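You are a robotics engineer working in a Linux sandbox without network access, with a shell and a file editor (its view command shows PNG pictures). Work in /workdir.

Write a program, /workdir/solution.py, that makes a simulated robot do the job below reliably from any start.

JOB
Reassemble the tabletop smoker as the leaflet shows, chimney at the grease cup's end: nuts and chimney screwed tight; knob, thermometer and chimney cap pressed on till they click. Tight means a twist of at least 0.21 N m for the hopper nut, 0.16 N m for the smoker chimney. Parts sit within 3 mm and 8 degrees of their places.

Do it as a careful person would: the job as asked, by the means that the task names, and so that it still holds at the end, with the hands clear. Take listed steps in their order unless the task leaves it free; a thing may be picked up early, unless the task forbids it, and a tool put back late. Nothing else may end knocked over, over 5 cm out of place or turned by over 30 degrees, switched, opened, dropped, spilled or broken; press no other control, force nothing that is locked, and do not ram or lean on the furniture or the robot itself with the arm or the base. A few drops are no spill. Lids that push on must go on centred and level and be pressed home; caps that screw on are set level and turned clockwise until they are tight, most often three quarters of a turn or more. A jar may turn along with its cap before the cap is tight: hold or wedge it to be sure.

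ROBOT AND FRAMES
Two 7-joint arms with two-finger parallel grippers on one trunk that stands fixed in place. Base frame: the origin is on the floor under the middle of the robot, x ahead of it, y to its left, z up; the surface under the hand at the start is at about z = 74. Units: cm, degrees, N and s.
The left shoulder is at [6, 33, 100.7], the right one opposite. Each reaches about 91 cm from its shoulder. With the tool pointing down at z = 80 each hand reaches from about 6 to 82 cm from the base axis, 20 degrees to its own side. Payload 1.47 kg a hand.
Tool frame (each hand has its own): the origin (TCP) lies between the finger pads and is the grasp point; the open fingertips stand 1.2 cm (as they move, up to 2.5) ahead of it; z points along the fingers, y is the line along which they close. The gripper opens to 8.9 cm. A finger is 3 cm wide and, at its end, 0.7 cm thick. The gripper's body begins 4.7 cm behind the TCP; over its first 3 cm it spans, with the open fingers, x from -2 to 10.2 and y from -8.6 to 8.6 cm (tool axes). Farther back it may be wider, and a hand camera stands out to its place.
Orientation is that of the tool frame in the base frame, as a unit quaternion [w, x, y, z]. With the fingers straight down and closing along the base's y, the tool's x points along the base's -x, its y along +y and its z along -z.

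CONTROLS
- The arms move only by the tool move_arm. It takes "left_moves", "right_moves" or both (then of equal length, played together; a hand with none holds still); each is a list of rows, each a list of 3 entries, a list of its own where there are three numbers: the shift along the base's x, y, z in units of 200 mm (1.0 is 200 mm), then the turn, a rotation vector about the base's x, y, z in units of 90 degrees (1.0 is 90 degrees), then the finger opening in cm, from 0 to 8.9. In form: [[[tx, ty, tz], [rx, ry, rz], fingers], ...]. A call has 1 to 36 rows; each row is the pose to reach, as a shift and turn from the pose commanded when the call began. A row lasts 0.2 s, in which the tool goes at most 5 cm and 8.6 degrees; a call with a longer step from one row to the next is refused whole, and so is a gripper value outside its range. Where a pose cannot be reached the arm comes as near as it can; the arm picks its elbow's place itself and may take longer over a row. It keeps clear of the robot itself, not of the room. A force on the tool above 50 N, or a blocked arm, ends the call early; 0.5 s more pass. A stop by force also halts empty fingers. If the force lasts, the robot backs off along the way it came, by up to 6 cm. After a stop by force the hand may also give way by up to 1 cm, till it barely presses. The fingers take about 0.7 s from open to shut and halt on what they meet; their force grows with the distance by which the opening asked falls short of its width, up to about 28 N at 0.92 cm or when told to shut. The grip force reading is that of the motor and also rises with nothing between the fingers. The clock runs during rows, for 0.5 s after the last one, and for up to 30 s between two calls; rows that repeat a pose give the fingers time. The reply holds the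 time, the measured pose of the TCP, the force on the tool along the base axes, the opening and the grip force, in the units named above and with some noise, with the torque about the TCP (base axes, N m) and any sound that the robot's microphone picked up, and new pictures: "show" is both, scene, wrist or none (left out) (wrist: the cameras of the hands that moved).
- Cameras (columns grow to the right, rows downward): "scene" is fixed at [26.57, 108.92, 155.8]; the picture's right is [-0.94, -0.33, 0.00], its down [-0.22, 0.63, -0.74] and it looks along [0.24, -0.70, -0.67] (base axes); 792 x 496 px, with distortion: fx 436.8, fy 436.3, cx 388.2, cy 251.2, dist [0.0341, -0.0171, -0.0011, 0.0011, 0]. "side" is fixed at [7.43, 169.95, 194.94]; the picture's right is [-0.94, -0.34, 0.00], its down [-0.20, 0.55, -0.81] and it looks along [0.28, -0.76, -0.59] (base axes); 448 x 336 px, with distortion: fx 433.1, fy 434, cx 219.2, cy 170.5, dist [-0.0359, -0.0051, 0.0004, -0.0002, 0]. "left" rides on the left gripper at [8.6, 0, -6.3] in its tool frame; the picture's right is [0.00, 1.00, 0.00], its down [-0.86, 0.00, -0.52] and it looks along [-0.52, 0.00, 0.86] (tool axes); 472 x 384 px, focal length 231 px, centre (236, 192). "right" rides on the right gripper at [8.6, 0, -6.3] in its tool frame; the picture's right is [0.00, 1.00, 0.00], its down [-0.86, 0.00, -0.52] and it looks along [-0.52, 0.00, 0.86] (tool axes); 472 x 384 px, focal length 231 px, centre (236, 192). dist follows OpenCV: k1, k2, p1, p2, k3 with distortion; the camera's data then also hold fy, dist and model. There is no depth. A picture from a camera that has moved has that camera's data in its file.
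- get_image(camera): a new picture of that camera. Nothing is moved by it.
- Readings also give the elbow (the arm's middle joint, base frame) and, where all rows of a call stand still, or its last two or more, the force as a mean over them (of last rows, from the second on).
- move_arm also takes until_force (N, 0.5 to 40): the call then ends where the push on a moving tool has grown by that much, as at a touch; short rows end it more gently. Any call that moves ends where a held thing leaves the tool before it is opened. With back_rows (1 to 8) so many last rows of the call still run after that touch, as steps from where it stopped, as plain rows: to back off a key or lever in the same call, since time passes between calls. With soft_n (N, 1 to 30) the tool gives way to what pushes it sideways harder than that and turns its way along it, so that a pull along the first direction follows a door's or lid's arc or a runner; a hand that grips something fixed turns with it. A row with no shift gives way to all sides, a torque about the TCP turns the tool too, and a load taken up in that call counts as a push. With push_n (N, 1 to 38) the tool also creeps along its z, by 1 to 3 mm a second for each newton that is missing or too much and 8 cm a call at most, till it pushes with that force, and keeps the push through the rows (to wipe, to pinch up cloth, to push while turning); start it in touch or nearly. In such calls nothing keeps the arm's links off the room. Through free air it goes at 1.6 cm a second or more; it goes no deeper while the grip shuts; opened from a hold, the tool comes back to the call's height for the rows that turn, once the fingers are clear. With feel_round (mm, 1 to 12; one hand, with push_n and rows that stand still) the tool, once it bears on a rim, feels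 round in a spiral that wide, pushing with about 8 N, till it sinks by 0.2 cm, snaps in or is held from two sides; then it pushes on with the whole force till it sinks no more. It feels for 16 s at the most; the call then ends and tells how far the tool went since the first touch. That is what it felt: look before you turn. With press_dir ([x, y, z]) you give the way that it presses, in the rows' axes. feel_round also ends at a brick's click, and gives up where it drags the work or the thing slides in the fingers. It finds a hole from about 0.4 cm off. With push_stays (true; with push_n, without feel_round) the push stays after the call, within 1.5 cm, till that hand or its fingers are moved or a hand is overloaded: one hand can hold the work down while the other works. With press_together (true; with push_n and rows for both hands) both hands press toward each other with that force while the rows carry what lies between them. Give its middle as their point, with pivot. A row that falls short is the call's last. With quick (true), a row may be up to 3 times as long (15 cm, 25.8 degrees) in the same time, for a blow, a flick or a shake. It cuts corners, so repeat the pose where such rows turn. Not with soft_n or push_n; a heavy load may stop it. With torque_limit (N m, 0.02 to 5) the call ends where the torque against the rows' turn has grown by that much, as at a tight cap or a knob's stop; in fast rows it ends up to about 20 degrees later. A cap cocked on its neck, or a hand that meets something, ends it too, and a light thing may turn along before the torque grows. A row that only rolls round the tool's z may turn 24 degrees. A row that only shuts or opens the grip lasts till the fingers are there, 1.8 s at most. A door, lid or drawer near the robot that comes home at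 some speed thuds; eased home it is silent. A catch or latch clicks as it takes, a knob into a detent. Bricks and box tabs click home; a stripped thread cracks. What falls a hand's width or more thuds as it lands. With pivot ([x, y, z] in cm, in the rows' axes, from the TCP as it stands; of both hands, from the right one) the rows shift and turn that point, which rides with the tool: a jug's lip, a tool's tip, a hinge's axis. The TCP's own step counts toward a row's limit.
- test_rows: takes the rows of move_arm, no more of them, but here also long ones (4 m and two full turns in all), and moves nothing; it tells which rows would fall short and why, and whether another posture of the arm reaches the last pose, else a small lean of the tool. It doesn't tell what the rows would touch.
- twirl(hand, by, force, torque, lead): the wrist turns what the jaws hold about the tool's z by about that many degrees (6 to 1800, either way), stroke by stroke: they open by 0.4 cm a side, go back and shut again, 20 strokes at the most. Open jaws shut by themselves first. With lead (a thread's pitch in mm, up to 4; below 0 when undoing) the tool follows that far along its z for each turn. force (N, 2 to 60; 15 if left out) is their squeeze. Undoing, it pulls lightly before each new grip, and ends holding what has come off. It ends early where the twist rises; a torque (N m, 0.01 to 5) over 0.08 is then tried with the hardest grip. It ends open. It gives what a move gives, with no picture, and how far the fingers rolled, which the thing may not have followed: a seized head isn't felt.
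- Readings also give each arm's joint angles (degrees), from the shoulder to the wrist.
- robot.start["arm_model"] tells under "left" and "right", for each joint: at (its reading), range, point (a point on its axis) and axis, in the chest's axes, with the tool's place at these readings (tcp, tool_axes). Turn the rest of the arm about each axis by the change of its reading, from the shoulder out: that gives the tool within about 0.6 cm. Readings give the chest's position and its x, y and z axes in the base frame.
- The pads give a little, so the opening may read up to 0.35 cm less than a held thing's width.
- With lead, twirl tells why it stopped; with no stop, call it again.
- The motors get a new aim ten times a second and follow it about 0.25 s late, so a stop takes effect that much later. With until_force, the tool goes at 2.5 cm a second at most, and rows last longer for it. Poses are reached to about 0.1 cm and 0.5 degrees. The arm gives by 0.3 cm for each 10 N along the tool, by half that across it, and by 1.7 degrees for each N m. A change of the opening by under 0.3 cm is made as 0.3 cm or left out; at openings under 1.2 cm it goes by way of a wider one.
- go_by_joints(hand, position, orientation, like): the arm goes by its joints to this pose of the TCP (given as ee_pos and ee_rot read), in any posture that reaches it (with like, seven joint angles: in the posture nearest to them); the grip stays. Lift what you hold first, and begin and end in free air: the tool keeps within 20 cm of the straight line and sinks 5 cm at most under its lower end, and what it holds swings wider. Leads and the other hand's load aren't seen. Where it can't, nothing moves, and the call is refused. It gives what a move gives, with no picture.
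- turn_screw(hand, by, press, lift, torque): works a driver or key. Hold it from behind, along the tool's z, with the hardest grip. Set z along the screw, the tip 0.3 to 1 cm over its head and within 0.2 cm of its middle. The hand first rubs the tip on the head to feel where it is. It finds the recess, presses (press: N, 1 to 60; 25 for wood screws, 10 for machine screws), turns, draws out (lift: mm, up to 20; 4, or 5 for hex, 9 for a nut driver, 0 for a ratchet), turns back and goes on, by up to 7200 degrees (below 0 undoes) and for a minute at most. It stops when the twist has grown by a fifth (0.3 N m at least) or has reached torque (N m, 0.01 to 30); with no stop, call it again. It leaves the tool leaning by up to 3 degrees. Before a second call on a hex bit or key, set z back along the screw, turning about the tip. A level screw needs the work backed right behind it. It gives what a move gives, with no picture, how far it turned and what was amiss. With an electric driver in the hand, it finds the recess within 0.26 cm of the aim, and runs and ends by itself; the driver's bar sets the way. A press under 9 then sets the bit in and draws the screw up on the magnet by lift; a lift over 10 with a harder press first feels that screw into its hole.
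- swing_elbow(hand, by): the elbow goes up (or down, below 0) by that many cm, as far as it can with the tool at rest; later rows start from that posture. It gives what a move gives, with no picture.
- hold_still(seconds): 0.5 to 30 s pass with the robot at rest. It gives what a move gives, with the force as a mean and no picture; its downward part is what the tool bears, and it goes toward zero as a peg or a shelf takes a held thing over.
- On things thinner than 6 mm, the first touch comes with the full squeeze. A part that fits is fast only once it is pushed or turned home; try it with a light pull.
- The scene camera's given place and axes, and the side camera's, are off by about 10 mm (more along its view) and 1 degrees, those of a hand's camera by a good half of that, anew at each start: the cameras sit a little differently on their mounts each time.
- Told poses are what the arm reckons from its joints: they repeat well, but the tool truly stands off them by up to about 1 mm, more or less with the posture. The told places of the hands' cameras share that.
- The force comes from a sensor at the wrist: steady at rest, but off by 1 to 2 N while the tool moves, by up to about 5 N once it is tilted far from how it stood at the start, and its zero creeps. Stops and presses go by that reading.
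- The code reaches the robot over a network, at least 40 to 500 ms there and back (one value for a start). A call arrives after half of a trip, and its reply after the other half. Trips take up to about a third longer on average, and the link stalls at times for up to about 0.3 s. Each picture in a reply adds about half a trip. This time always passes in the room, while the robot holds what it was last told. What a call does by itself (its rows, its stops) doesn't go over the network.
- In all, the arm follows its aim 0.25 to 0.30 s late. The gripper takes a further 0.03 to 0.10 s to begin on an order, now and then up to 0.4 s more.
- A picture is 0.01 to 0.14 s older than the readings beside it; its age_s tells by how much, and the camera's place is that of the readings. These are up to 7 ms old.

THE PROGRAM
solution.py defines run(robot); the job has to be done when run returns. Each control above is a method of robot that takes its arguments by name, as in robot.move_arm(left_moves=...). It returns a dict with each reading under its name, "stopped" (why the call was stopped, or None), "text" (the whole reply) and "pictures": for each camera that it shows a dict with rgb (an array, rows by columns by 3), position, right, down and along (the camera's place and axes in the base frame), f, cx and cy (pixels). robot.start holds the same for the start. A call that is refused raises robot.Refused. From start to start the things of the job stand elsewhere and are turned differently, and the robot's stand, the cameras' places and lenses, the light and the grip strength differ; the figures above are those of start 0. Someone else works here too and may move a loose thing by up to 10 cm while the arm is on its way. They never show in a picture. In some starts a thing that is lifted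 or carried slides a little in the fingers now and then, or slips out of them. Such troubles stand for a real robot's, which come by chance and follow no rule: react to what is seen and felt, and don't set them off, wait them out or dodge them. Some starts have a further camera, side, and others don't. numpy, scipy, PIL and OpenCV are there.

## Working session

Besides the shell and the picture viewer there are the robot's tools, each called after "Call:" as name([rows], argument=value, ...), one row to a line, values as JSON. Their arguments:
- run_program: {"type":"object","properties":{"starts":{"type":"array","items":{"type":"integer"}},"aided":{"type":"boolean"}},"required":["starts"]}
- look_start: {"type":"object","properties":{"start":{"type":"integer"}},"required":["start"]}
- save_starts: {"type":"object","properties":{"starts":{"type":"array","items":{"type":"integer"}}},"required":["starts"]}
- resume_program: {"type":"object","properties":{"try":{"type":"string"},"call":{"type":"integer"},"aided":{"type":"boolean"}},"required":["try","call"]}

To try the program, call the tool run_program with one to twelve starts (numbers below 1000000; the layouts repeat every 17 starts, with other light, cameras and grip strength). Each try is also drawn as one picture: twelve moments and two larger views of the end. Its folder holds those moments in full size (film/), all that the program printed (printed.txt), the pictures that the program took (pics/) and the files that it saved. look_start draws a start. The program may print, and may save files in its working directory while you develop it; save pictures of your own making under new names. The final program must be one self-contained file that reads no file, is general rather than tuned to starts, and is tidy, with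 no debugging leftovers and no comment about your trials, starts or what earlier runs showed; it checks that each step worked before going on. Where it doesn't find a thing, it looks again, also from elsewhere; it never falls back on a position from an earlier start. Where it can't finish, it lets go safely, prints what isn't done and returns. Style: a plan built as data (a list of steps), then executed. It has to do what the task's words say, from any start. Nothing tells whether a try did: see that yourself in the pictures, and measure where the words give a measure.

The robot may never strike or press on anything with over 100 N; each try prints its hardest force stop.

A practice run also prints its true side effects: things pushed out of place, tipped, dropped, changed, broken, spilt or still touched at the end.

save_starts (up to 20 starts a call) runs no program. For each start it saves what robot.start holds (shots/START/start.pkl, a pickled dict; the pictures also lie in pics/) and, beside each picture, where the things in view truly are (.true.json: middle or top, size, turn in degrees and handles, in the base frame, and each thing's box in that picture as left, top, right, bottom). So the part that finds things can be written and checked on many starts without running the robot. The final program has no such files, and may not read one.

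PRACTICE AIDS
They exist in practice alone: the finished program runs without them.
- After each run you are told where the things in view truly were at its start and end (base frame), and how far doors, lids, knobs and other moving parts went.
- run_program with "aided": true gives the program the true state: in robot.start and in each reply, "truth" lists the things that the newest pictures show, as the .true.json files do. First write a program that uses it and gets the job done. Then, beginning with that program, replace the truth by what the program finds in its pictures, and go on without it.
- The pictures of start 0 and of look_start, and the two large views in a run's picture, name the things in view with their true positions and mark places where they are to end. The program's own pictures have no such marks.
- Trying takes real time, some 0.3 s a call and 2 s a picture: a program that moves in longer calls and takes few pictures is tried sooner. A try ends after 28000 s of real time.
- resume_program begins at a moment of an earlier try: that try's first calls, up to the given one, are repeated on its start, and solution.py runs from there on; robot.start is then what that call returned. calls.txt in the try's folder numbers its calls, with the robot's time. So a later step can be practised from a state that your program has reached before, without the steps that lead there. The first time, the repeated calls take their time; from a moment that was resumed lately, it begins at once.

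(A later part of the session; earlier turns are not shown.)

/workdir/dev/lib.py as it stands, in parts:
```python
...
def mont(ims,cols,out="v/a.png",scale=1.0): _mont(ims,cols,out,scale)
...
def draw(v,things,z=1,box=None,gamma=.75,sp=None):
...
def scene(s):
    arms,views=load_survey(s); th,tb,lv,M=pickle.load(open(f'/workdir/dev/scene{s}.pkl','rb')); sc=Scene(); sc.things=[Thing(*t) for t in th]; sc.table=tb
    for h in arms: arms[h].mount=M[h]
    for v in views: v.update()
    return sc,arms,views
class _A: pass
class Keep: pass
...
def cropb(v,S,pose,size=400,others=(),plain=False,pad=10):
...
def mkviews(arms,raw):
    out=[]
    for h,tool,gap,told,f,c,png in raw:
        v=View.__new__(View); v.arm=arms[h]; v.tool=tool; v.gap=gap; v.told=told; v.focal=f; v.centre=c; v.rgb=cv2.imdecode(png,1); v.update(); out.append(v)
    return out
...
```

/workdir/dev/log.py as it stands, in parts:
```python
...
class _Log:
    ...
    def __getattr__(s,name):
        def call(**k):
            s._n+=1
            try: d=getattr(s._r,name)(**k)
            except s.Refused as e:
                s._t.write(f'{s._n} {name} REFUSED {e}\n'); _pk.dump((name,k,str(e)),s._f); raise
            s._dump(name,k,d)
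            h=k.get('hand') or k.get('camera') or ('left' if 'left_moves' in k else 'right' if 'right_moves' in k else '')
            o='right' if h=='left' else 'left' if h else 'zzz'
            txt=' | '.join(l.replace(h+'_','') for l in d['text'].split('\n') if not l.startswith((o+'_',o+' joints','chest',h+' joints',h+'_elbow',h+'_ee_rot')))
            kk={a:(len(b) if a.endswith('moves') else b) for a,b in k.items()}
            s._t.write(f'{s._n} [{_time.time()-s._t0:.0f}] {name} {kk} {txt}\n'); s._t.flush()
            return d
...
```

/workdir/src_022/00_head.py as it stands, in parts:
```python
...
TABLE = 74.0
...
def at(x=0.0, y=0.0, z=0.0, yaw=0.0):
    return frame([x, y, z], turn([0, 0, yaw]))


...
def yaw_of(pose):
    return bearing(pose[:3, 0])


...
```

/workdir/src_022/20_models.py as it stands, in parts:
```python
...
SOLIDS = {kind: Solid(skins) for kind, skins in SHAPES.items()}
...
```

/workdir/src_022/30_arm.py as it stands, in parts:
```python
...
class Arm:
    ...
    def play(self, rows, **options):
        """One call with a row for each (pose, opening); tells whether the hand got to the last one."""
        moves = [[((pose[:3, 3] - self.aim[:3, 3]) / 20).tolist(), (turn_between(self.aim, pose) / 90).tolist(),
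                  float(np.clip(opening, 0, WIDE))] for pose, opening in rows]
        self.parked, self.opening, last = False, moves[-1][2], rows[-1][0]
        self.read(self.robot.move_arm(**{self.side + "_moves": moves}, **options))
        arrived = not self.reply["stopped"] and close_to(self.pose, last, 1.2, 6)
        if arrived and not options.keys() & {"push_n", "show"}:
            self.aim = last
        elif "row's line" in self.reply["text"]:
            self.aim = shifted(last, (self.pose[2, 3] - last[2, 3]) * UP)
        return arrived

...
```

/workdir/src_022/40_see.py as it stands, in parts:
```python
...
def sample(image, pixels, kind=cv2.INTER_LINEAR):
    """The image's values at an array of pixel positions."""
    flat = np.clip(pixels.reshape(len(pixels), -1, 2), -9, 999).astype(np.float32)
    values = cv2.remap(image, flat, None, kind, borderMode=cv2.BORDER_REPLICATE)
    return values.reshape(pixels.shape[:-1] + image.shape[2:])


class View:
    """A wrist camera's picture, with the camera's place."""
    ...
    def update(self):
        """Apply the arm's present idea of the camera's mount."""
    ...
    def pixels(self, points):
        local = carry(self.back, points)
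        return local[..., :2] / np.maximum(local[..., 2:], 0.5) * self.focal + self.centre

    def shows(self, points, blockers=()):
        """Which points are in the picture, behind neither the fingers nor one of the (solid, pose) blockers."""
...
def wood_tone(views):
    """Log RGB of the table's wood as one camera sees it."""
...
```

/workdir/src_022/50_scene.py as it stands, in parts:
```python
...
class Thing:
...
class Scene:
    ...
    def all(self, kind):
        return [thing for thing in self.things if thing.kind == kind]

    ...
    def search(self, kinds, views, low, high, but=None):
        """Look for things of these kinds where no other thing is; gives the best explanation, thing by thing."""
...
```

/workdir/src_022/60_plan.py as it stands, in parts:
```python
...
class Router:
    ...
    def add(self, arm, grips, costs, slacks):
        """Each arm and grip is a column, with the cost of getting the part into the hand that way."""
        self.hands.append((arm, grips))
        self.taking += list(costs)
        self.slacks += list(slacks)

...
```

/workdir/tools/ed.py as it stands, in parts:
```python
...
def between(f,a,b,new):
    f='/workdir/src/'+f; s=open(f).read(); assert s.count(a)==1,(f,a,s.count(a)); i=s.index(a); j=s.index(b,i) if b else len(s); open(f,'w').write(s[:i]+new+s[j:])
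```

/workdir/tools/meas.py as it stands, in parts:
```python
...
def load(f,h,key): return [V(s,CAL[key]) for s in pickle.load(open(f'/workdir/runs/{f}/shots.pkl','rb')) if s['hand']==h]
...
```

```bash
cd /workdir && awk '/SCREW nut right span 100/{p=1} /take nut right tilt 0/{if(p)exit} p' runs/022_start87/log.txt | sed -e 's/move_arm//' -e 's/time_s: [0-9.]* |//' -e 's/wrist_//g' -e 's/| gripper_force[^|]*//' -e 's/right_moves//' | grep -v '^# CREEP' | cut -c1-290 | head -30; echo; awk '/take fan left tilt 35/{p=1} /TROUBLE/{if(p&&n++==1)exit} p' runs/022_start95/log.txt | sed -e 's/move_arm//' -e 's/time_s: [0-9.]* |//' -e 's/| wrist_force.*| joint/ J/' | cut -c1-420 | head -24
```

```text
# SCREW nut right span 100 tilt 46 high 0.83
178 [977]  {'': 5, 'quick': True}  ee_pos: [74.1, -1.22, 95.38] | force: [-0.7, 2.0, 0.7] | torque: [-0.26, -0.06, -0.13] | opening: 4.56 | joint angles: [-20.6, 70.4, 74.6, 65.7, -31.1, 51.8, -52.6]
179 [979] swing_elbow {'hand': 'right', 'by': 25}  ee_pos: [74.09, -1.17, 95.39] | force: [-0.8, 2.2, 0.8] | torque: [-0.27, -0.08, -0.15] | opening: 4.56 | joint angles: [-1.9, 49.3, 29.8, 66.0, 24.7, 50.4, -78.9] | right hand out of reach, approached as far as the arm can: row 1
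180 [980]  {'': 4}  ee_pos: [74.11, -1.25, 95.36] | force: [-0.6, 2.1, 0.4] | mean force: [-0.6, 2.12, 0.51] | torque: [-0.25, -0.07, -0.13] | opening: 3.56 | joint angles: [-2.1, 49.3, 29.9, 66.0, 24.6, 50.5, -78.8]
181 [982]  {'': 7, 'until_force': 7}  ee_pos: [74.07, -1.25, 92.36] | force: [-1.1, 2.0, 0.8] | torque: [-0.26, -0.09, -0.17] | opening: 3.56 | joint angles: [-2.4, 50.8, 30.2, 68.6, 25.2, 46.9, -80.9]
182 [983]  {'': 3}  ee_pos: [74.06, -1.25, 92.35] | force: [-0.7, 2.3, 0.9] | mean force: [-0.75, 2.15, 0.74] | torque: [-0.3, -0.07, -0.14] | opening: 3.56 | joint angles: [-2.4, 50.8, 30.2, 68.6, 25.2, 46.9, -80.9]
183 [985]  {'': 5, 'quick': True}  ee_pos: [74.08, -1.26, 92.35] | force: [0.0, 2.2, 0.9] | mean force: [-0.5, 2.18, 0.73] | torque: [-0.29, -0.06, -0.16] | opening: 2.88 | joint angles: [-2.4, 50.8, 30.2, 68.6, 25.2, 46.9, -80.9]
184 [989]  {'': 9, 'quick': True, 'torque_limit': 0.14}  ee_pos: [73.47, -0.6, 92.35] | force: [1.1, 0.9, -1.2] | torque: [0.13, -0.19, 0.03] | opening: 2.88 | joint angles: [64.0, 46.9, -43.9, 92.4, 29.7, 10.7, 9.5] | stopped in row 9 (right hand): the torque grew by the amount asked; the
# STROKE 0 False 75 [ 1.8 -1.2 -1.9] 0.17 z 0.83 [0. 0.]
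185 [992]  {'': 3}  ee_pos: [73.47, -0.56, 92.35] | force: [-0.3, -0.4, -0.9] | mean force: [-0.1, -0.28, -0.85] | torque: [0.11, -0.17, 0.02] | opening: 2.88 | joint angles: [66.2, 48.7, -47.2, 91.5, 29.5, 12.5, 13.5]
186 [994]  {'': 3}  ee_pos: [73.47, -0.52, 92.36] | force: [-0.1, -0.7, -1.3] | mean force: [0.12, -0.84, -1.24] | torque: [0.06, -0.18, 0.02] | opening: 2.88 | joint angles: [68.5, 51.1, -50.8, 90.4, 29.3, 15.0, 18.4]
187 [996]  {'': 3}  ee_pos: [73.47, -0.48, 92.36] | force: [-0.1, -0.6, -0.8] | mean force: [0.0, -0.55, -1.06] | torque: [0.09, -0.11, 0.05] | opening: 2.88 | joint angles: [70.3, 53.4, -53.9, 89.1, 29.0, 17.6, 23.0]
188 [998]  {'': 3}  ee_pos: [73.48, -0.43, 92.37] | force: [0.2, -0.5, -1.2] | mean force: [0.17, -0.31, -1.08] | torque: [0.1, -0.15, 0.05] | opening: 2.88 | joint angles: [71.7, 55.5, -56.6, 87.6, 28.7, 20.4, 27.3]
189 [1000]  {'': 3}  ee_pos: [73.48, -0.4, 92.37] | force: [-0.1, -0.6, -1.2] | mean force: [-0.24, -0.82, -1.25] | torque: [0.08, -0.14, 0.06] | opening: 2.88 | joint angles: [72.7, 57.7, -59.0, 85.9, 28.3, 23.4, 31.6]
190 [1001]  {'': 3}  ee_pos: [73.49, -0.36, 92.36] | force: [0.0, -0.8, -1.3] | mean force: [0.05, -0.83, -1.46] | torque: [0.06, -0.14, 0.06] | opening: 2.88 | joint angles: [73.3, 59.7, -61.2, 84.0, 27.9, 26.6, 35.9]
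191 [1003]  {'': 3}  ee_pos: [73.5, -0.32, 92.36] | force: [0.1, -1.1, -1.3] | mean force: [0.11, -1.26, -1.28] | torque: [0.08, -0.13, 0.04] | opening: 2.88 | joint angles: [73.7, 61.7, -63.1, 81.8, 27.4, 30.0, 40.0]
192 [1005]  {'': 3}  ee_pos: [73.5, -0.3, 92.34] | force: [-0.6, -0.2, -1.5] | mean force: [-0.02, -1.11, -1.39] | torque: [0.13, -0.19, 0.1] | opening: 2.88 | joint angles: [73.7, 63.5, -64.7, 79.5, 26.8, 33.3, 43.9]
193 [1007]  {'': 3}  ee_pos: [73.52, -0.28, 92.34] | force: [-0.7, 1.2, -1.8] | mean force: [-0.59, 0.98, -1.66] | torque: [0.11, -0.19, 0.12] | opening: 2.88 | joint angles: [73.5, 65.0, -65.9, 77.2, 26.3, 36.5, 47.3]
194 [1009]  {'': 3}  ee_pos: [73.55, -0.22, 92.36] | force: [-0.4, 1.0, -1.8] | mean force: [-0.59, 0.97, -1.61] | torque: [0.11, -0.15, 0.12] | opening: 2.88 | joint angles: [72.8, 66.6, -67.1, 74.1, 25.7, 40.4, 51.2]
195 [1011]  {'': 3}  ee_pos: [73.53, -0.17, 92.38] | force: [-4.0, 0.3, -1.9] | mean force: [-3.76, 0.29, -1.65] | torque: [0.22, -0.09, 0.08] | opening: 2.88 | joint angles: [71.6, 68.1, -67.9, 70.2, 25.0, 44.9, 54.6]
196 [1014]  {'': 14, 'quick': True}  ee_pos: [74.07, -1.27, 92.3] | force: [-3.6, 1.8, 0.7] | mean force: [-2.18, 1.94, 0.64] | torque: [-0.27, -0.05, -0.16] | opening: 2.84 | joint angles: [-1.6, 50.6, 28.8, 68.3, 26.6, 47.4, -82.1]
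197 [1018]  {'': 9, 'quick': True, 'torque_limit': 0.14}  ee_pos: [73.49, -0.55, 92.3] | force: [-0.5, -0.2, -1.0] | torque: [0.07, -0.17, 0.02] | opening: 2.84 | joint angles: [66.9, 49.5, -48.4, 90.9, 28.7, 13.8, 15.6] | stopped in row 8 (right hand): the torque grew by the amount asked;
# STROKE 1 False 79 [ 0.2 -2.4 -1.7] 0.16 z 0.79 [ 0.01 -0.01]
198 [1019]  {'': 3}  ee_pos: [73.49, -0.51, 92.3] | force: [-0.2, -0.5, -1.2] | mean force: [-0.32, -0.59, -1.21] | torque: [0.07, -0.13, 0.04] | opening: 2.84 | joint angles: [69.0, 51.9, -51.8, 89.6, 28.4, 16.5, 20.5]
199 [1022]  {'': 3}  ee_pos: [73.49, -0.47, 92.29] | force: [-0.2, -0.8, -1.1] | mean force: [-0.3, -0.89, -1.2] | torque: [0.05, -0.17, 0.06] | opening: 2.84 | joint angles: [70.5, 54.0, -54.6, 88.2, 28.1, 19.1, 24.7]
200 [1024]  {'': 3}  ee_pos: [73.49, -0.43, 92.29] | force: [0.0, -0.7, -1.3] | mean force: [-0.05, -0.77, -1.21] | torque: [0.05, -0.15, 0.06] | opening: 2.84 | joint angles: [71.8, 56.3, -57.3, 86.5, 27.7, 22.2, 29.2]
201 [1026]  {'': 3}  ee_pos: [73.51, -0.38, 92.3] | force: [-0.4, -1.3, -1.1] | mean force: [-0.04, -1.25, -1.26] | torque: [0.08, -0.14, 0.1] | opening: 2.84 | joint angles: [72.6, 58.4, -59.6, 84.6, 27.2, 25.4, 33.5]
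202 [1028]  {'': 2}  ee_pos: [73.51, -0.37, 92.31] | force: [-0.2, -1.2, -1.3] | mean force: [0.02, -1.07, -1.27] | torque: [0.12, -0.16, 0.09] | opening: 3.56 | joint angles: [72.6, 58.4, -59.6, 84.6, 27.2, 25.4, 33.5]
203 [1029]  {'': 4}  ee_pos: [73.48, -0.35, 94.8] | force: [0.1, -0.8, -1.4] | torque: [0.06, -0.17, 0.03] | opening: 3.56 | joint angles: [73.1, 56.5, -60.9, 83.8, 26.1, 27.9, 33.2]

# take fan left tilt 35 cost 9.1
126 [1146]  {'right_moves': 9, 'quick': True}  ee_pos: [32.11, -57.91, 103.95]  J angles: [-37.6, -23.1, -5.0, 127.5, -2.1, 75.5, -22.0]
127 [1149]  {'left_moves': 7, 'quick': True}  ee_pos: [13.77, 35.99, 90.88]  J angles: [-36.8, -60.1, 26.5, 166.8, 9.1, 98.4, -26.1] | left hand out of reach, approached as far as the arm can: row 7 (row 7: the arm would meet the robot's body; short by 5.3 cm and 6.0 degrees)
128 [1151] swing_elbow {'hand': 'left', 'by': 25}  ee_pos: [13.84, 35.96, 90.94]  J angles: [-12.3, -54.4, 3.6, 166.9, -2.3, 97.1, -7.4] | left hand out of reach, approached as far as the arm can: row 1
# SHORTFALL left [-3.  -3.8 -2.1] [-2.  5. -3.] [-12.3 -54.4   3.6 166.9  -2.3  97.1  -7.4]
129 [1152]  {'left_moves': 1, 'quick': True}  ee_pos: [13.38, 35.42, 90.59]  J angles: [-11.4, -54.8, 4.4, 167.8, -1.4, 97.5, -7.2] | left hand out of reach, approached as far as the arm can: row 1 (row 1: the arm would meet the robot's body; short by 4.5 cm and 5.0 degrees)
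# SHORTFALL left [-2.6 -3.2 -1.8] [-1.  4. -2.] [-11.4 -54.8   4.4 167.8  -1.4  97.5  -7.2]
130 [1153]  {'left_moves': 2}  ee_pos: [13.38, 35.43, 90.69]  J angles: [-11.5, -54.9, 4.4, 167.6, -1.4, 97.7, -7.2] | left hand out of reach, approached as far as the arm can: row 1 (row 1: the arm would meet the robot's body; short by 2.9 cm and 0.0 degrees)
131 go_by_joints REFUSED it found no way there; nothing moved
132 [1154]  {'left_moves': 1, 'quick': True}  ee_pos: [13.38, 35.43, 90.68]  J angles: [-11.5, -54.9, 4.4, 167.6, -1.4, 97.7, -7.2] | left hand out of reach, approached as far as the arm can: row 1 (row 1: the arm would meet the robot's body; short by 4.6 cm and 5.0 degrees)
# SHORTFALL left [-2.6 -3.2 -1.9] [-1.  4. -2.] [-11.5 -54.9   4.4 167.6  -1.4  97.7  -7.2]
# TROUBLE the left arm does not reach that far
133 [1155]  {'left_moves': 6}  ee_pos: [13.38, 35.43, 90.68]  J angles: [-11.5, -54.9, 4.4, 167.6, -1.4, 97.7, -7.2] | left hand out of reach, approached as far as the arm can: row 1 (row 1: the arm would meet the robot's body; short by 1.0 cm and 0.0 degrees)
# take fan left tilt 40 cost 12.2
134 [1157]  {'left_moves': 8, 'quick': True}  ee_pos: [13.35, 35.34, 90.68]  J angles: [-11.5, -55.7, 4.8, 167.9, -1.1, 97.9, -6.3] | left hand out of reach, approached as far as the arm can: row 1 (row 1: the arm would meet the robot's body; short by 1.2 cm and 13.0 degrees)
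# SHORTFALL left [ 1.9 -9.7 -1.6] [ 55. -54.  74.] [-11.5 -55.7   4.8 167.9  -1.1  97.9  -6.3]
135 [1158]  {'left_moves': 8, 'quick': True}  ee_pos: [13.35, 35.35, 90.68]  J angles: [-11.5, -55.7, 4.7, 167.8, -1.1, 97.9, -6.3] | left hand out of reach, approached as far as the arm can: row 1 (row 1: the arm would meet the robot's body; short by 1.3 cm and 13.0 degrees)
# SHORTFALL left [ 1.9 -9.7 -1.6] [ 55. -54.  74.] [-11.5 -55.7   4.7 167.8  -1.1  97.9  -6.3]
136 [1159]  {'left_moves': 2}  ee_pos: [13.49, 35.33, 91.23]  J angles: [-11.4, -56.0, 5.0, 167.0, -1.1, 98.7, -6.1] | left hand out of reach, approached as far as the arm can: row 1 (row 1: the arm would meet the robot's body; short by 2.5 cm and 0.0 degrees)
137 go_by_joints REFUSED it found no way there; nothing moved
138 [1160]  {'left_moves': 8, 'quick': True}  ee_pos: [13.48, 35.33, 91.23]  J angles: [-11.4, -56.0, 5.0, 167.0, -1.1, 98.7, -6.1] | left hand out of reach, approached as far as the arm can: row 1 (row 1: the arm would meet the robot's body; short by 1.3 cm and 14.0 degrees)
# SHORTFALL left [ 1.7 -9.7 -2.2] [ 54. -54.  74.] [-11.4 -56.    5.  167.   -1.1  98.7  -6.1]
```

```bash
cd /workdir && export OMP_NUM_THREADS=1 OPENBLAS_NUM_THREADS=1 && cat >> dev/lib.py <<'E'
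def some_keeps(run,s,name,kind,count):
    f=open(f'/workdir/runs/{run}_start{s}/log.pkl','rb'); out=[]
    while len(out)<count:
        try: n,k,d=pickle.load(f)
        except EOFError: break
        if n!='keep' or k not in name.split(',') or (kind and (d['thing'] is None or d['things'][d['thing']][0]!=kind)): continue
        K=Keep(); K.n=d['n']; sc=K.scene=Scene(); sc.table=d['table']; sc.level=d['level']
        for (kd,p,fl),(lost,askew,holder) in zip(d['things'],d['flags']): t=Thing(kd,p); t.seated=fl; t.lost=lost; t.askew=askew; sc.things.append(t)
        K.thing=None if d['thing'] is None else sc.things[d['thing']]; K.arms={}
        for h,(m,w) in d['arms'].items(): a=K.arms[h]=_A(); a.mount=m; a.wood=w; a.side=h
        K.views=mkviews(K.arms,d['views']); out.append(K)
    return out
E
grep '^# FOUND' runs/022_start84/log.txt | cut -c1-200; python - <<'E'
from dev.lib import *
Ks=some_keeps('022',84,'take','auger',2); ims=[]
for K in Ks:
    print([(t.kind,t.pose[:3,3].round(1),round(yaw_of(t.pose)),t.pose[:3,0].round(2)) for t in K.scene.things if t.kind in('auger','cradle','stand')])
    for v in K.views:
        cr=K.scene.all('cradle')[0]
        ims.append(cropb(v,SOLIDS['cradle'],at(43.5,-23.5,74,90),440,plain=True,pad=30))
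        ims.append(draw(v,[(K.thing.solid,K.thing.pose),(cr.solid,cr.pose)]))
mont(ims,4)
E
```

```text
# FOUND [('smoker', 0.46), ('hood', 0.25)]
# FOUND [('cover', 0.75), ('grate', 0.73), ('guard', 0.72), ('grate', 0.66), ('stand', 0.58), ('hopper', 0.58), ('pan', 0.45), ('baffle', 0.38), ('cradle', 0.36)]
# FOUND [('leaflet', 0.41)]
# FOUND [('nut', 0.73), ('nut', 0.72), ('knob', 0.61), ('motor', 0.67), ('thermometer', 0.54), ('fan', 0.39), ('plate', 0.39), ('pot', 0.36), ('chimney', 0.33), ('cap', 0.33), ('cup', 0.34)]
# FOUND [('auger', 0.34)]
# FOUND [('smoker', 0.46), ('hood', 0.29)]
# FOUND [('cover', 0.75), ('grate', 0.7), ('guard', 0.66), ('grate', 0.63), ('hopper', 0.59), ('stand', 0.55), ('cradle', 0.42), ('pan', 0.45), ('baffle', 0.38)]
# FOUND [('leaflet', 0.43)]
# FOUND [('nut', 0.78), ('nut', 0.72), ('knob', 0.6), ('motor', 0.67), ('thermometer', 0.49), ('fan', 0.39), ('plate', 0.39), ('pot', 0.36), ('chimney', 0.32), ('cap', 0.33), ('cup', 0.34)]
# FOUND [('auger', 0.66)]
# FOUND [('smoker', 0.46), ('hood', 0.36)]
# FOUND [('grate', 0.8), ('cover', 0.75), ('guard', 0.66), ('grate', 0.63), ('stand', 0.55), ('hopper', 0.51), ('pan', 0.45), ('baffle', 0.38), ('cradle', 0.42)]
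# FOUND [('leaflet', 0.43)]
# FOUND [('nut', 0.72), ('knob', 0.6), ('nut', 0.56), ('motor', 0.5), ('thermometer', 0.49), ('fan', 0.39), ('plate', 0.39), ('pot', 0.36), ('cap', 0.33), ('chimney', 0.3), ('cup', 0.34)]
# FOUND [('auger', 0.34)]
[('stand', array([ 83.5, -18.8,  74. ]), 90, array([0.01, 1.  , 0.  ])), ('cradle', array([ 43.5, -23.4,  74. ]), 90, array([-0.,  1.,  0.])), ('auger', array([ 44.9, -27.1,  78.4]), 94, array([-0.07,  0.99, -0.11]))]
[('stand', array([ 83.5, -18.8,  74. ]), 90, array([0.01, 1.  , 0.  ])), ('cradle', array([ 43.5, -23.4,  74. ]), 90, array([-0.,  1.,  0.])), ('auger', array([ 43.6, -21.9,  78.1]), 89, array([0.01, 0.97, 0.24]))]
```

View /workdir/v/a.png

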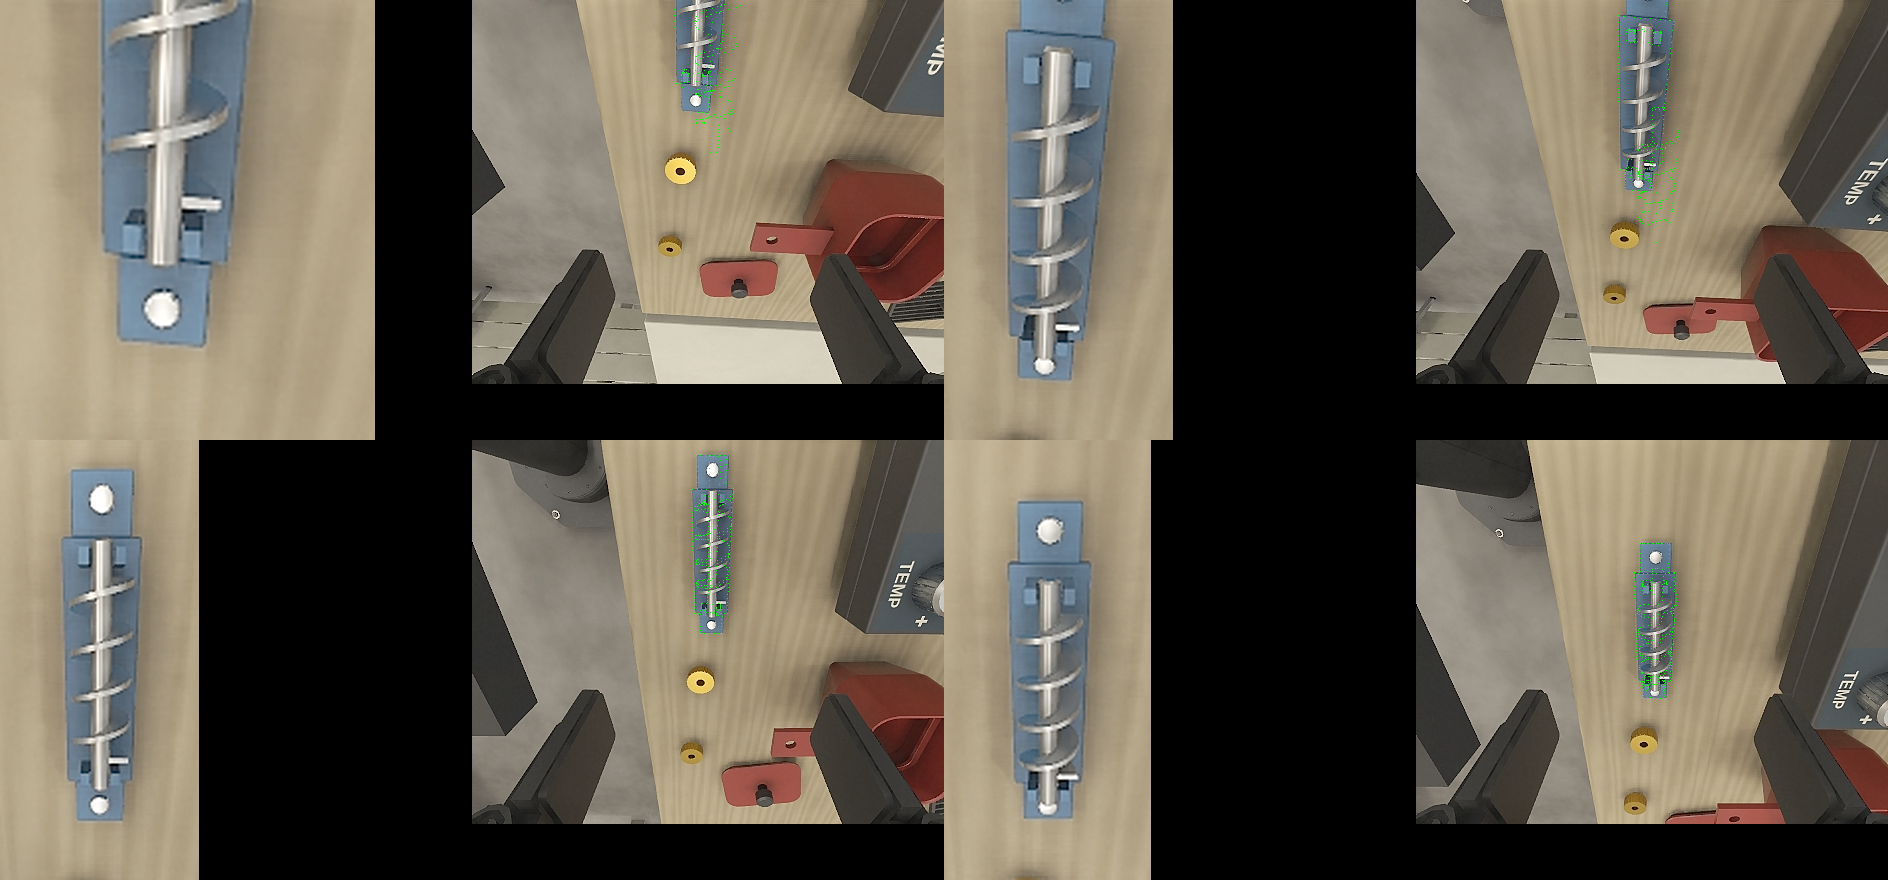

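```bash
cd /workdir && export OMP_NUM_THREADS=1 OPENBLAS_NUM_THREADS=1 && python - <<'E'
from tools.ed import *
between('40_see.py','def wood_tone(views):','def mount_from_features','''def wood_tone(views):
    """Log RGB of the table's wood as one camera sees it: the commonest warm hue in the middle of the table."""
    points = np.mgrid[40:85:0.7, -52:62:0.7, TABLE:TABLE + 1].reshape(3, -1).T
    colours = [sample(cv2.blur(view.rgb, (3, 3)), view.pixels(points))[view.shows(points)] for view in views]
    tones = np.log(np.concatenate(colours) + 4.0)
    tones = tones[tones[:, 1] > np.percentile(tones[:, 1], 35)]
    hues = tones[:, [0, 2]] - tones[:, 1:2]
    counts, reds, blues = np.histogram2d(*hues.T, 60, [(-0.2, 0.4), (-0.6, 0)])
    row, column = np.unravel_index(cv2.GaussianBlur(counts * np.exp(-5 * blues[1:]), (0, 0), 2).argmax(), counts.shape)
    middle = np.array([reds[row], blues[column]])
    for _ in range(3):
        wooden = np.linalg.norm(hues - middle, axis=1) < 0.05
        middle = np.median(hues[wooden], 0)
    return (np.median(tones[wooden, 1]) + np.array([middle[0], 0, middle[1]])).astype(np.float32)


''')
E
grep -n "def between" -A8 tools/ed.py; grep -n "def mount_from" src/40_see.py; cat > /tmp/w.py <<'E'
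from dev.lib import *
import re
for f in sorted(glob.glob('/tmp/fv_*.pkl')):
    tb,M,raw=pickle.load(open(f,'rb')); out=f[8:10]
    for h,(m,w) in M.items():
        a=type('A',(),{})(); a.mount=m; a.side=h; vs=[]
        for hh,tool,gap,told,fo,c,rgb in [r for r in raw if r[0]==h][:9]:
            v=View.__new__(View); v.arm=a; v.tool=tool; v.gap=gap; v.told=told; v.focal=fo; v.centre=c; v.rgb=rgb; v.update(); vs.append(v)
        n=wood_tone(vs); out+=' | %.2f %.2f %.2f'%(n[1]-w[1],*((n-n[1])-(w-w[1]))[[0,2]])
    print(out,end='\n' if int(f[8:10])%3==0 else '    ')
E
PYTHONPATH=. python /tmp/w.py
```

```text
3:def between(f,a,b,new):
4-    f='/workdir/src/'+f; s=open(f).read(); assert s.count(a)==1,(f,a,s.count(a)); i=s.index(a); j=s.index(b,i) if b else len(s); open(f,'w').write(s[:i]+new+s[j:])
94:def mount_from_features(views):Traceback (most recent call last):
  File "/tmp/w.py", line 1, in <module>
    from dev.lib import *
  File "/workdir/dev/lib.py", line 2, in <module>
    for f in sorted(glob.glob('/workdir/src/[0-8]*.py')): exec(compile(open(f).read(),f,'exec'))
                                                          ~~~~^^^^^^^^^^^^^^^^^^^^^^^^^^^^^^^^^^
  File "/workdir/src/00_head.py", line 9, in <module>
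    import cv2
ModuleNotFoundError: No module named 'cv2'
```

```bash
cd /workdir && python - <<'E'
import glob,re,numpy as np
ok=[];bad=[]
for f in sorted(glob.glob('runs/01[89]_start*/log.txt')+glob.glob('runs/022_start*/log.txt')):
    for l in open(f):
        m=re.search(r"move_arm \{'(left|right)_moves.*?ee_pos: \[(.*?)\].*joint angles: \[(.*?)\]",l)
        if m:
            p=np.array(m[2].split(','),float); j=np.array(m[3].split(','),float); sh=np.array([6,33 if m[1]=='left' else -33,100.7])
            r=(round(np.linalg.norm((p-sh)[:2]),0),round(p[2]),round(j[3]),round(j[1]),f[5:16],round(p[0]),round(p[1]),m[1][0])
            (bad if "robot's body" in l else ok).append(r)
ok=sorted(set(ok)); print('ok nearest',[r[:3] for r in ok[:25]])
print('ok j4 max',sorted(set(r[2] for r in ok))[-12:])
seen=set()
for r in sorted(set(bad)):
    k=(r[4],r[5]//4,r[6]//4)
    if k not in seen: seen.add(k); print(r)
E
```

```text
ok nearest [(np.float64(11.0), 102, 148), (np.float64(11.0), 108, 151), (np.float64(12.0), 87, 167), (np.float64(12.0), 87, 168), (np.float64(12.0), 91, 164), (np.float64(12.0), 91, 164), (np.float64(12.0), 91, 165), (np.float64(12.0), 91, 165), (np.float64(12.0), 91, 166), (np.float64(12.0), 91, 167), (np.float64(12.0), 91, 167), (np.float64(12.0), 91, 168), (np.float64(12.0), 91, 168), (np.float64(12.0), 105, 143), (np.float64(12.0), 105, 143), (np.float64(12.0), 105, 144), (np.float64(12.0), 105, 144), (np.float64(12.0), 106, 154), (np.float64(13.0), 86, 175), (np.float64(13.0), 86, 176), (np.float64(13.0), 86, 176), (np.float64(13.0), 91, 158), (np.float64(13.0), 91, 159), (np.float64(13.0), 91, 161), (np.float64(13.0), 91, 163)]
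ok j4 max [170, 171, 172, 173, 174, 175, 176, 177, 178, 179, 180, 181]
(np.float64(8.0), 91, 167, -60, '022_start95', 14, 36, 'l')
(np.float64(8.0), 91, 167, -56, '022_start95', 13, 35, 'l')
(np.float64(10.0), 90, 170, -60, '022_start95', 16, 33, 'l')
(np.float64(11.0), 96, 159, -56, '022_start95', 15, -40, 'r')
(np.float64(11.0), 102, 161, -64, '018_start64', 15, 39, 'l')
(np.float64(11.0), 104, 148, -57, '022_start95', 11, -43, 'r')
(np.float64(12.0), 91, 166, -53, '022_start95', 14, 42, 'l')
(np.float64(12.0), 91, 167, -64, '022_start95', 17, 28, 'l')
(np.float64(12.0), 91, 168, -55, '022_start95', 16, 27, 'l')
(np.float64(12.0), 95, 160, -55, '022_start90', 17, -36, 'r')
(np.float64(12.0), 100, 163, -66, '018_start64', 15, 40, 'l')
(np.float64(13.0), 90, 174, -112, '018_start64', 16, 41, 'l')
(np.float64(13.0), 91, 169, -64, '022_start95', 16, -25, 'r')
(np.float64(13.0), 92, 164, -55, '022_start90', 18, -37, 'r')
(np.float64(14.0), 96, 162, -66, '022_start90', 19, 28, 'l')
(np.float64(15.0), 93, 168, -77, '022_start95', 21, -30, 'r')
(np.float64(15.0), 93, 169, -74, '022_start90', 20, 30, 'l')
(np.float64(22.0), 96, 158, -116, '022_start95', 28, -32, 'r')
(np.float64(27.0), 91, 170, -88, '022_start95', 22, 11, 'l')
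(np.float64(49.0), 100, 119, -60, '022_start95', 15, -15, 'l')
```

```bash
cd /workdir && export OMP_NUM_THREADS=1 OPENBLAS_NUM_THREADS=1 && python /tmp/w.py
```

```text
34 | -0.02 0.00 -0.00 | -0.02 0.00 0.00    36 | -0.06 0.00 -0.01 | -0.07 0.00 -0.00
37 | -0.03 0.00 -0.00 | -0.06 0.00 -0.00    39 | -0.05 0.00 -0.00 | -0.02 0.00 -0.00
40 | -0.02 0.00 -0.00 | -0.06 0.00 -0.00    41 | -0.06 0.00 -0.01 | -0.06 0.00 -0.00    42 | -0.05 0.01 -0.01 | -0.08 0.01 -0.01
45 | -0.02 0.00 -0.00 | -0.07 0.01 -0.00
46 | -0.01 0.00 -0.00 | -0.02 0.00 -0.00    47 | -0.03 0.00 -0.00 | -0.04 0.00 -0.00    49 | -0.02 0.00 -0.00 | -0.05 0.00 0.00    50 | -0.02 0.00 -0.00 | -0.04 0.00 -0.00    51 | 0.00 0.00 -0.01 | -0.05 0.00 -0.00
52 | -0.01 0.00 -0.00 | -0.04 0.00 -0.00    53 | -0.07 0.01 -0.00 | -0.12 0.01 -0.00    54 | -0.04 0.00 -0.00 | -0.06 0.00 -0.00
55 | -0.01 0.00 -0.01 | -0.06 0.00 -0.00    58 | -0.01 0.00 -0.01 | -0.04 0.00 -0.00    59 | -0.05 0.00 -0.01 | -0.07 0.00 -0.00    61 | -0.03 0.00 -0.00 | -0.04 0.00 -0.00    63 | 0.00 0.00 0.00 | 0.00 0.00 0.00
64 | -0.01 0.00 -0.00 | -0.03 0.00 -0.00    66 | -0.01 0.00 -0.00 | -0.06 0.00 0.00
67 | -0.02 0.00 -0.00 | -0.02 0.00 -0.00    68 | -0.01 0.00 -0.00 | -0.03 0.00 0.00    69 | -0.03 0.00 -0.00 | -0.05 0.00 -0.00
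70 | -0.05 0.01 -0.01 | -0.03 0.01 -0.00    71 | -0.02 0.00 -0.00 | -0.03 0.00 -0.00    72 | -0.04 -0.00 -0.00 | -0.06 0.00 -0.00
73 | -0.02 0.00 -0.00 | -0.03 0.00 -0.00    74 | 0.00 0.00 -0.00 | -0.04 0.00 -0.00    75 | -0.03 0.00 -0.00 | -0.06 0.00 -0.00
76 | -0.07 0.01 -0.01 | -0.08 0.01 -0.00    77 | -0.03 0.00 0.00 | -0.07 0.00 0.00    78 | -0.05 0.00 -0.01 | -0.07 0.00 -0.00
79 | -0.02 0.00 -0.00 | -0.08 0.01 -0.00    80 | 0.00 0.00 0.00 | -0.01 0.00 0.00    81 | -0.05 0.00 -0.00 | -0.04 0.00 -0.00
82 | -0.04 0.00 -0.00 | -0.02 0.00 0.00    83 | -0.02 0.00 -0.00 | -0.06 0.00 0.00    84 | -0.04 0.00 -0.00 | -0.07 0.01 -0.00
85 | -0.01 0.00 -0.00 | -0.06 0.00 -0.00    86 | -0.05 0.00 -0.00 | -0.04 0.00 0.00    87 | -0.03 0.01 -0.00 | -0.04 0.00 0.00
88 | -0.03 0.00 -0.00 | -0.05 0.00 -0.00    89 | -0.06 0.01 -0.01 | -0.05 0.01 -0.00    90 | -0.17 0.08 -0.18 | -0.02 0.00 0.00
95 | -0.04 0.07 -0.17 | -0.06 0.00 0.00    
```

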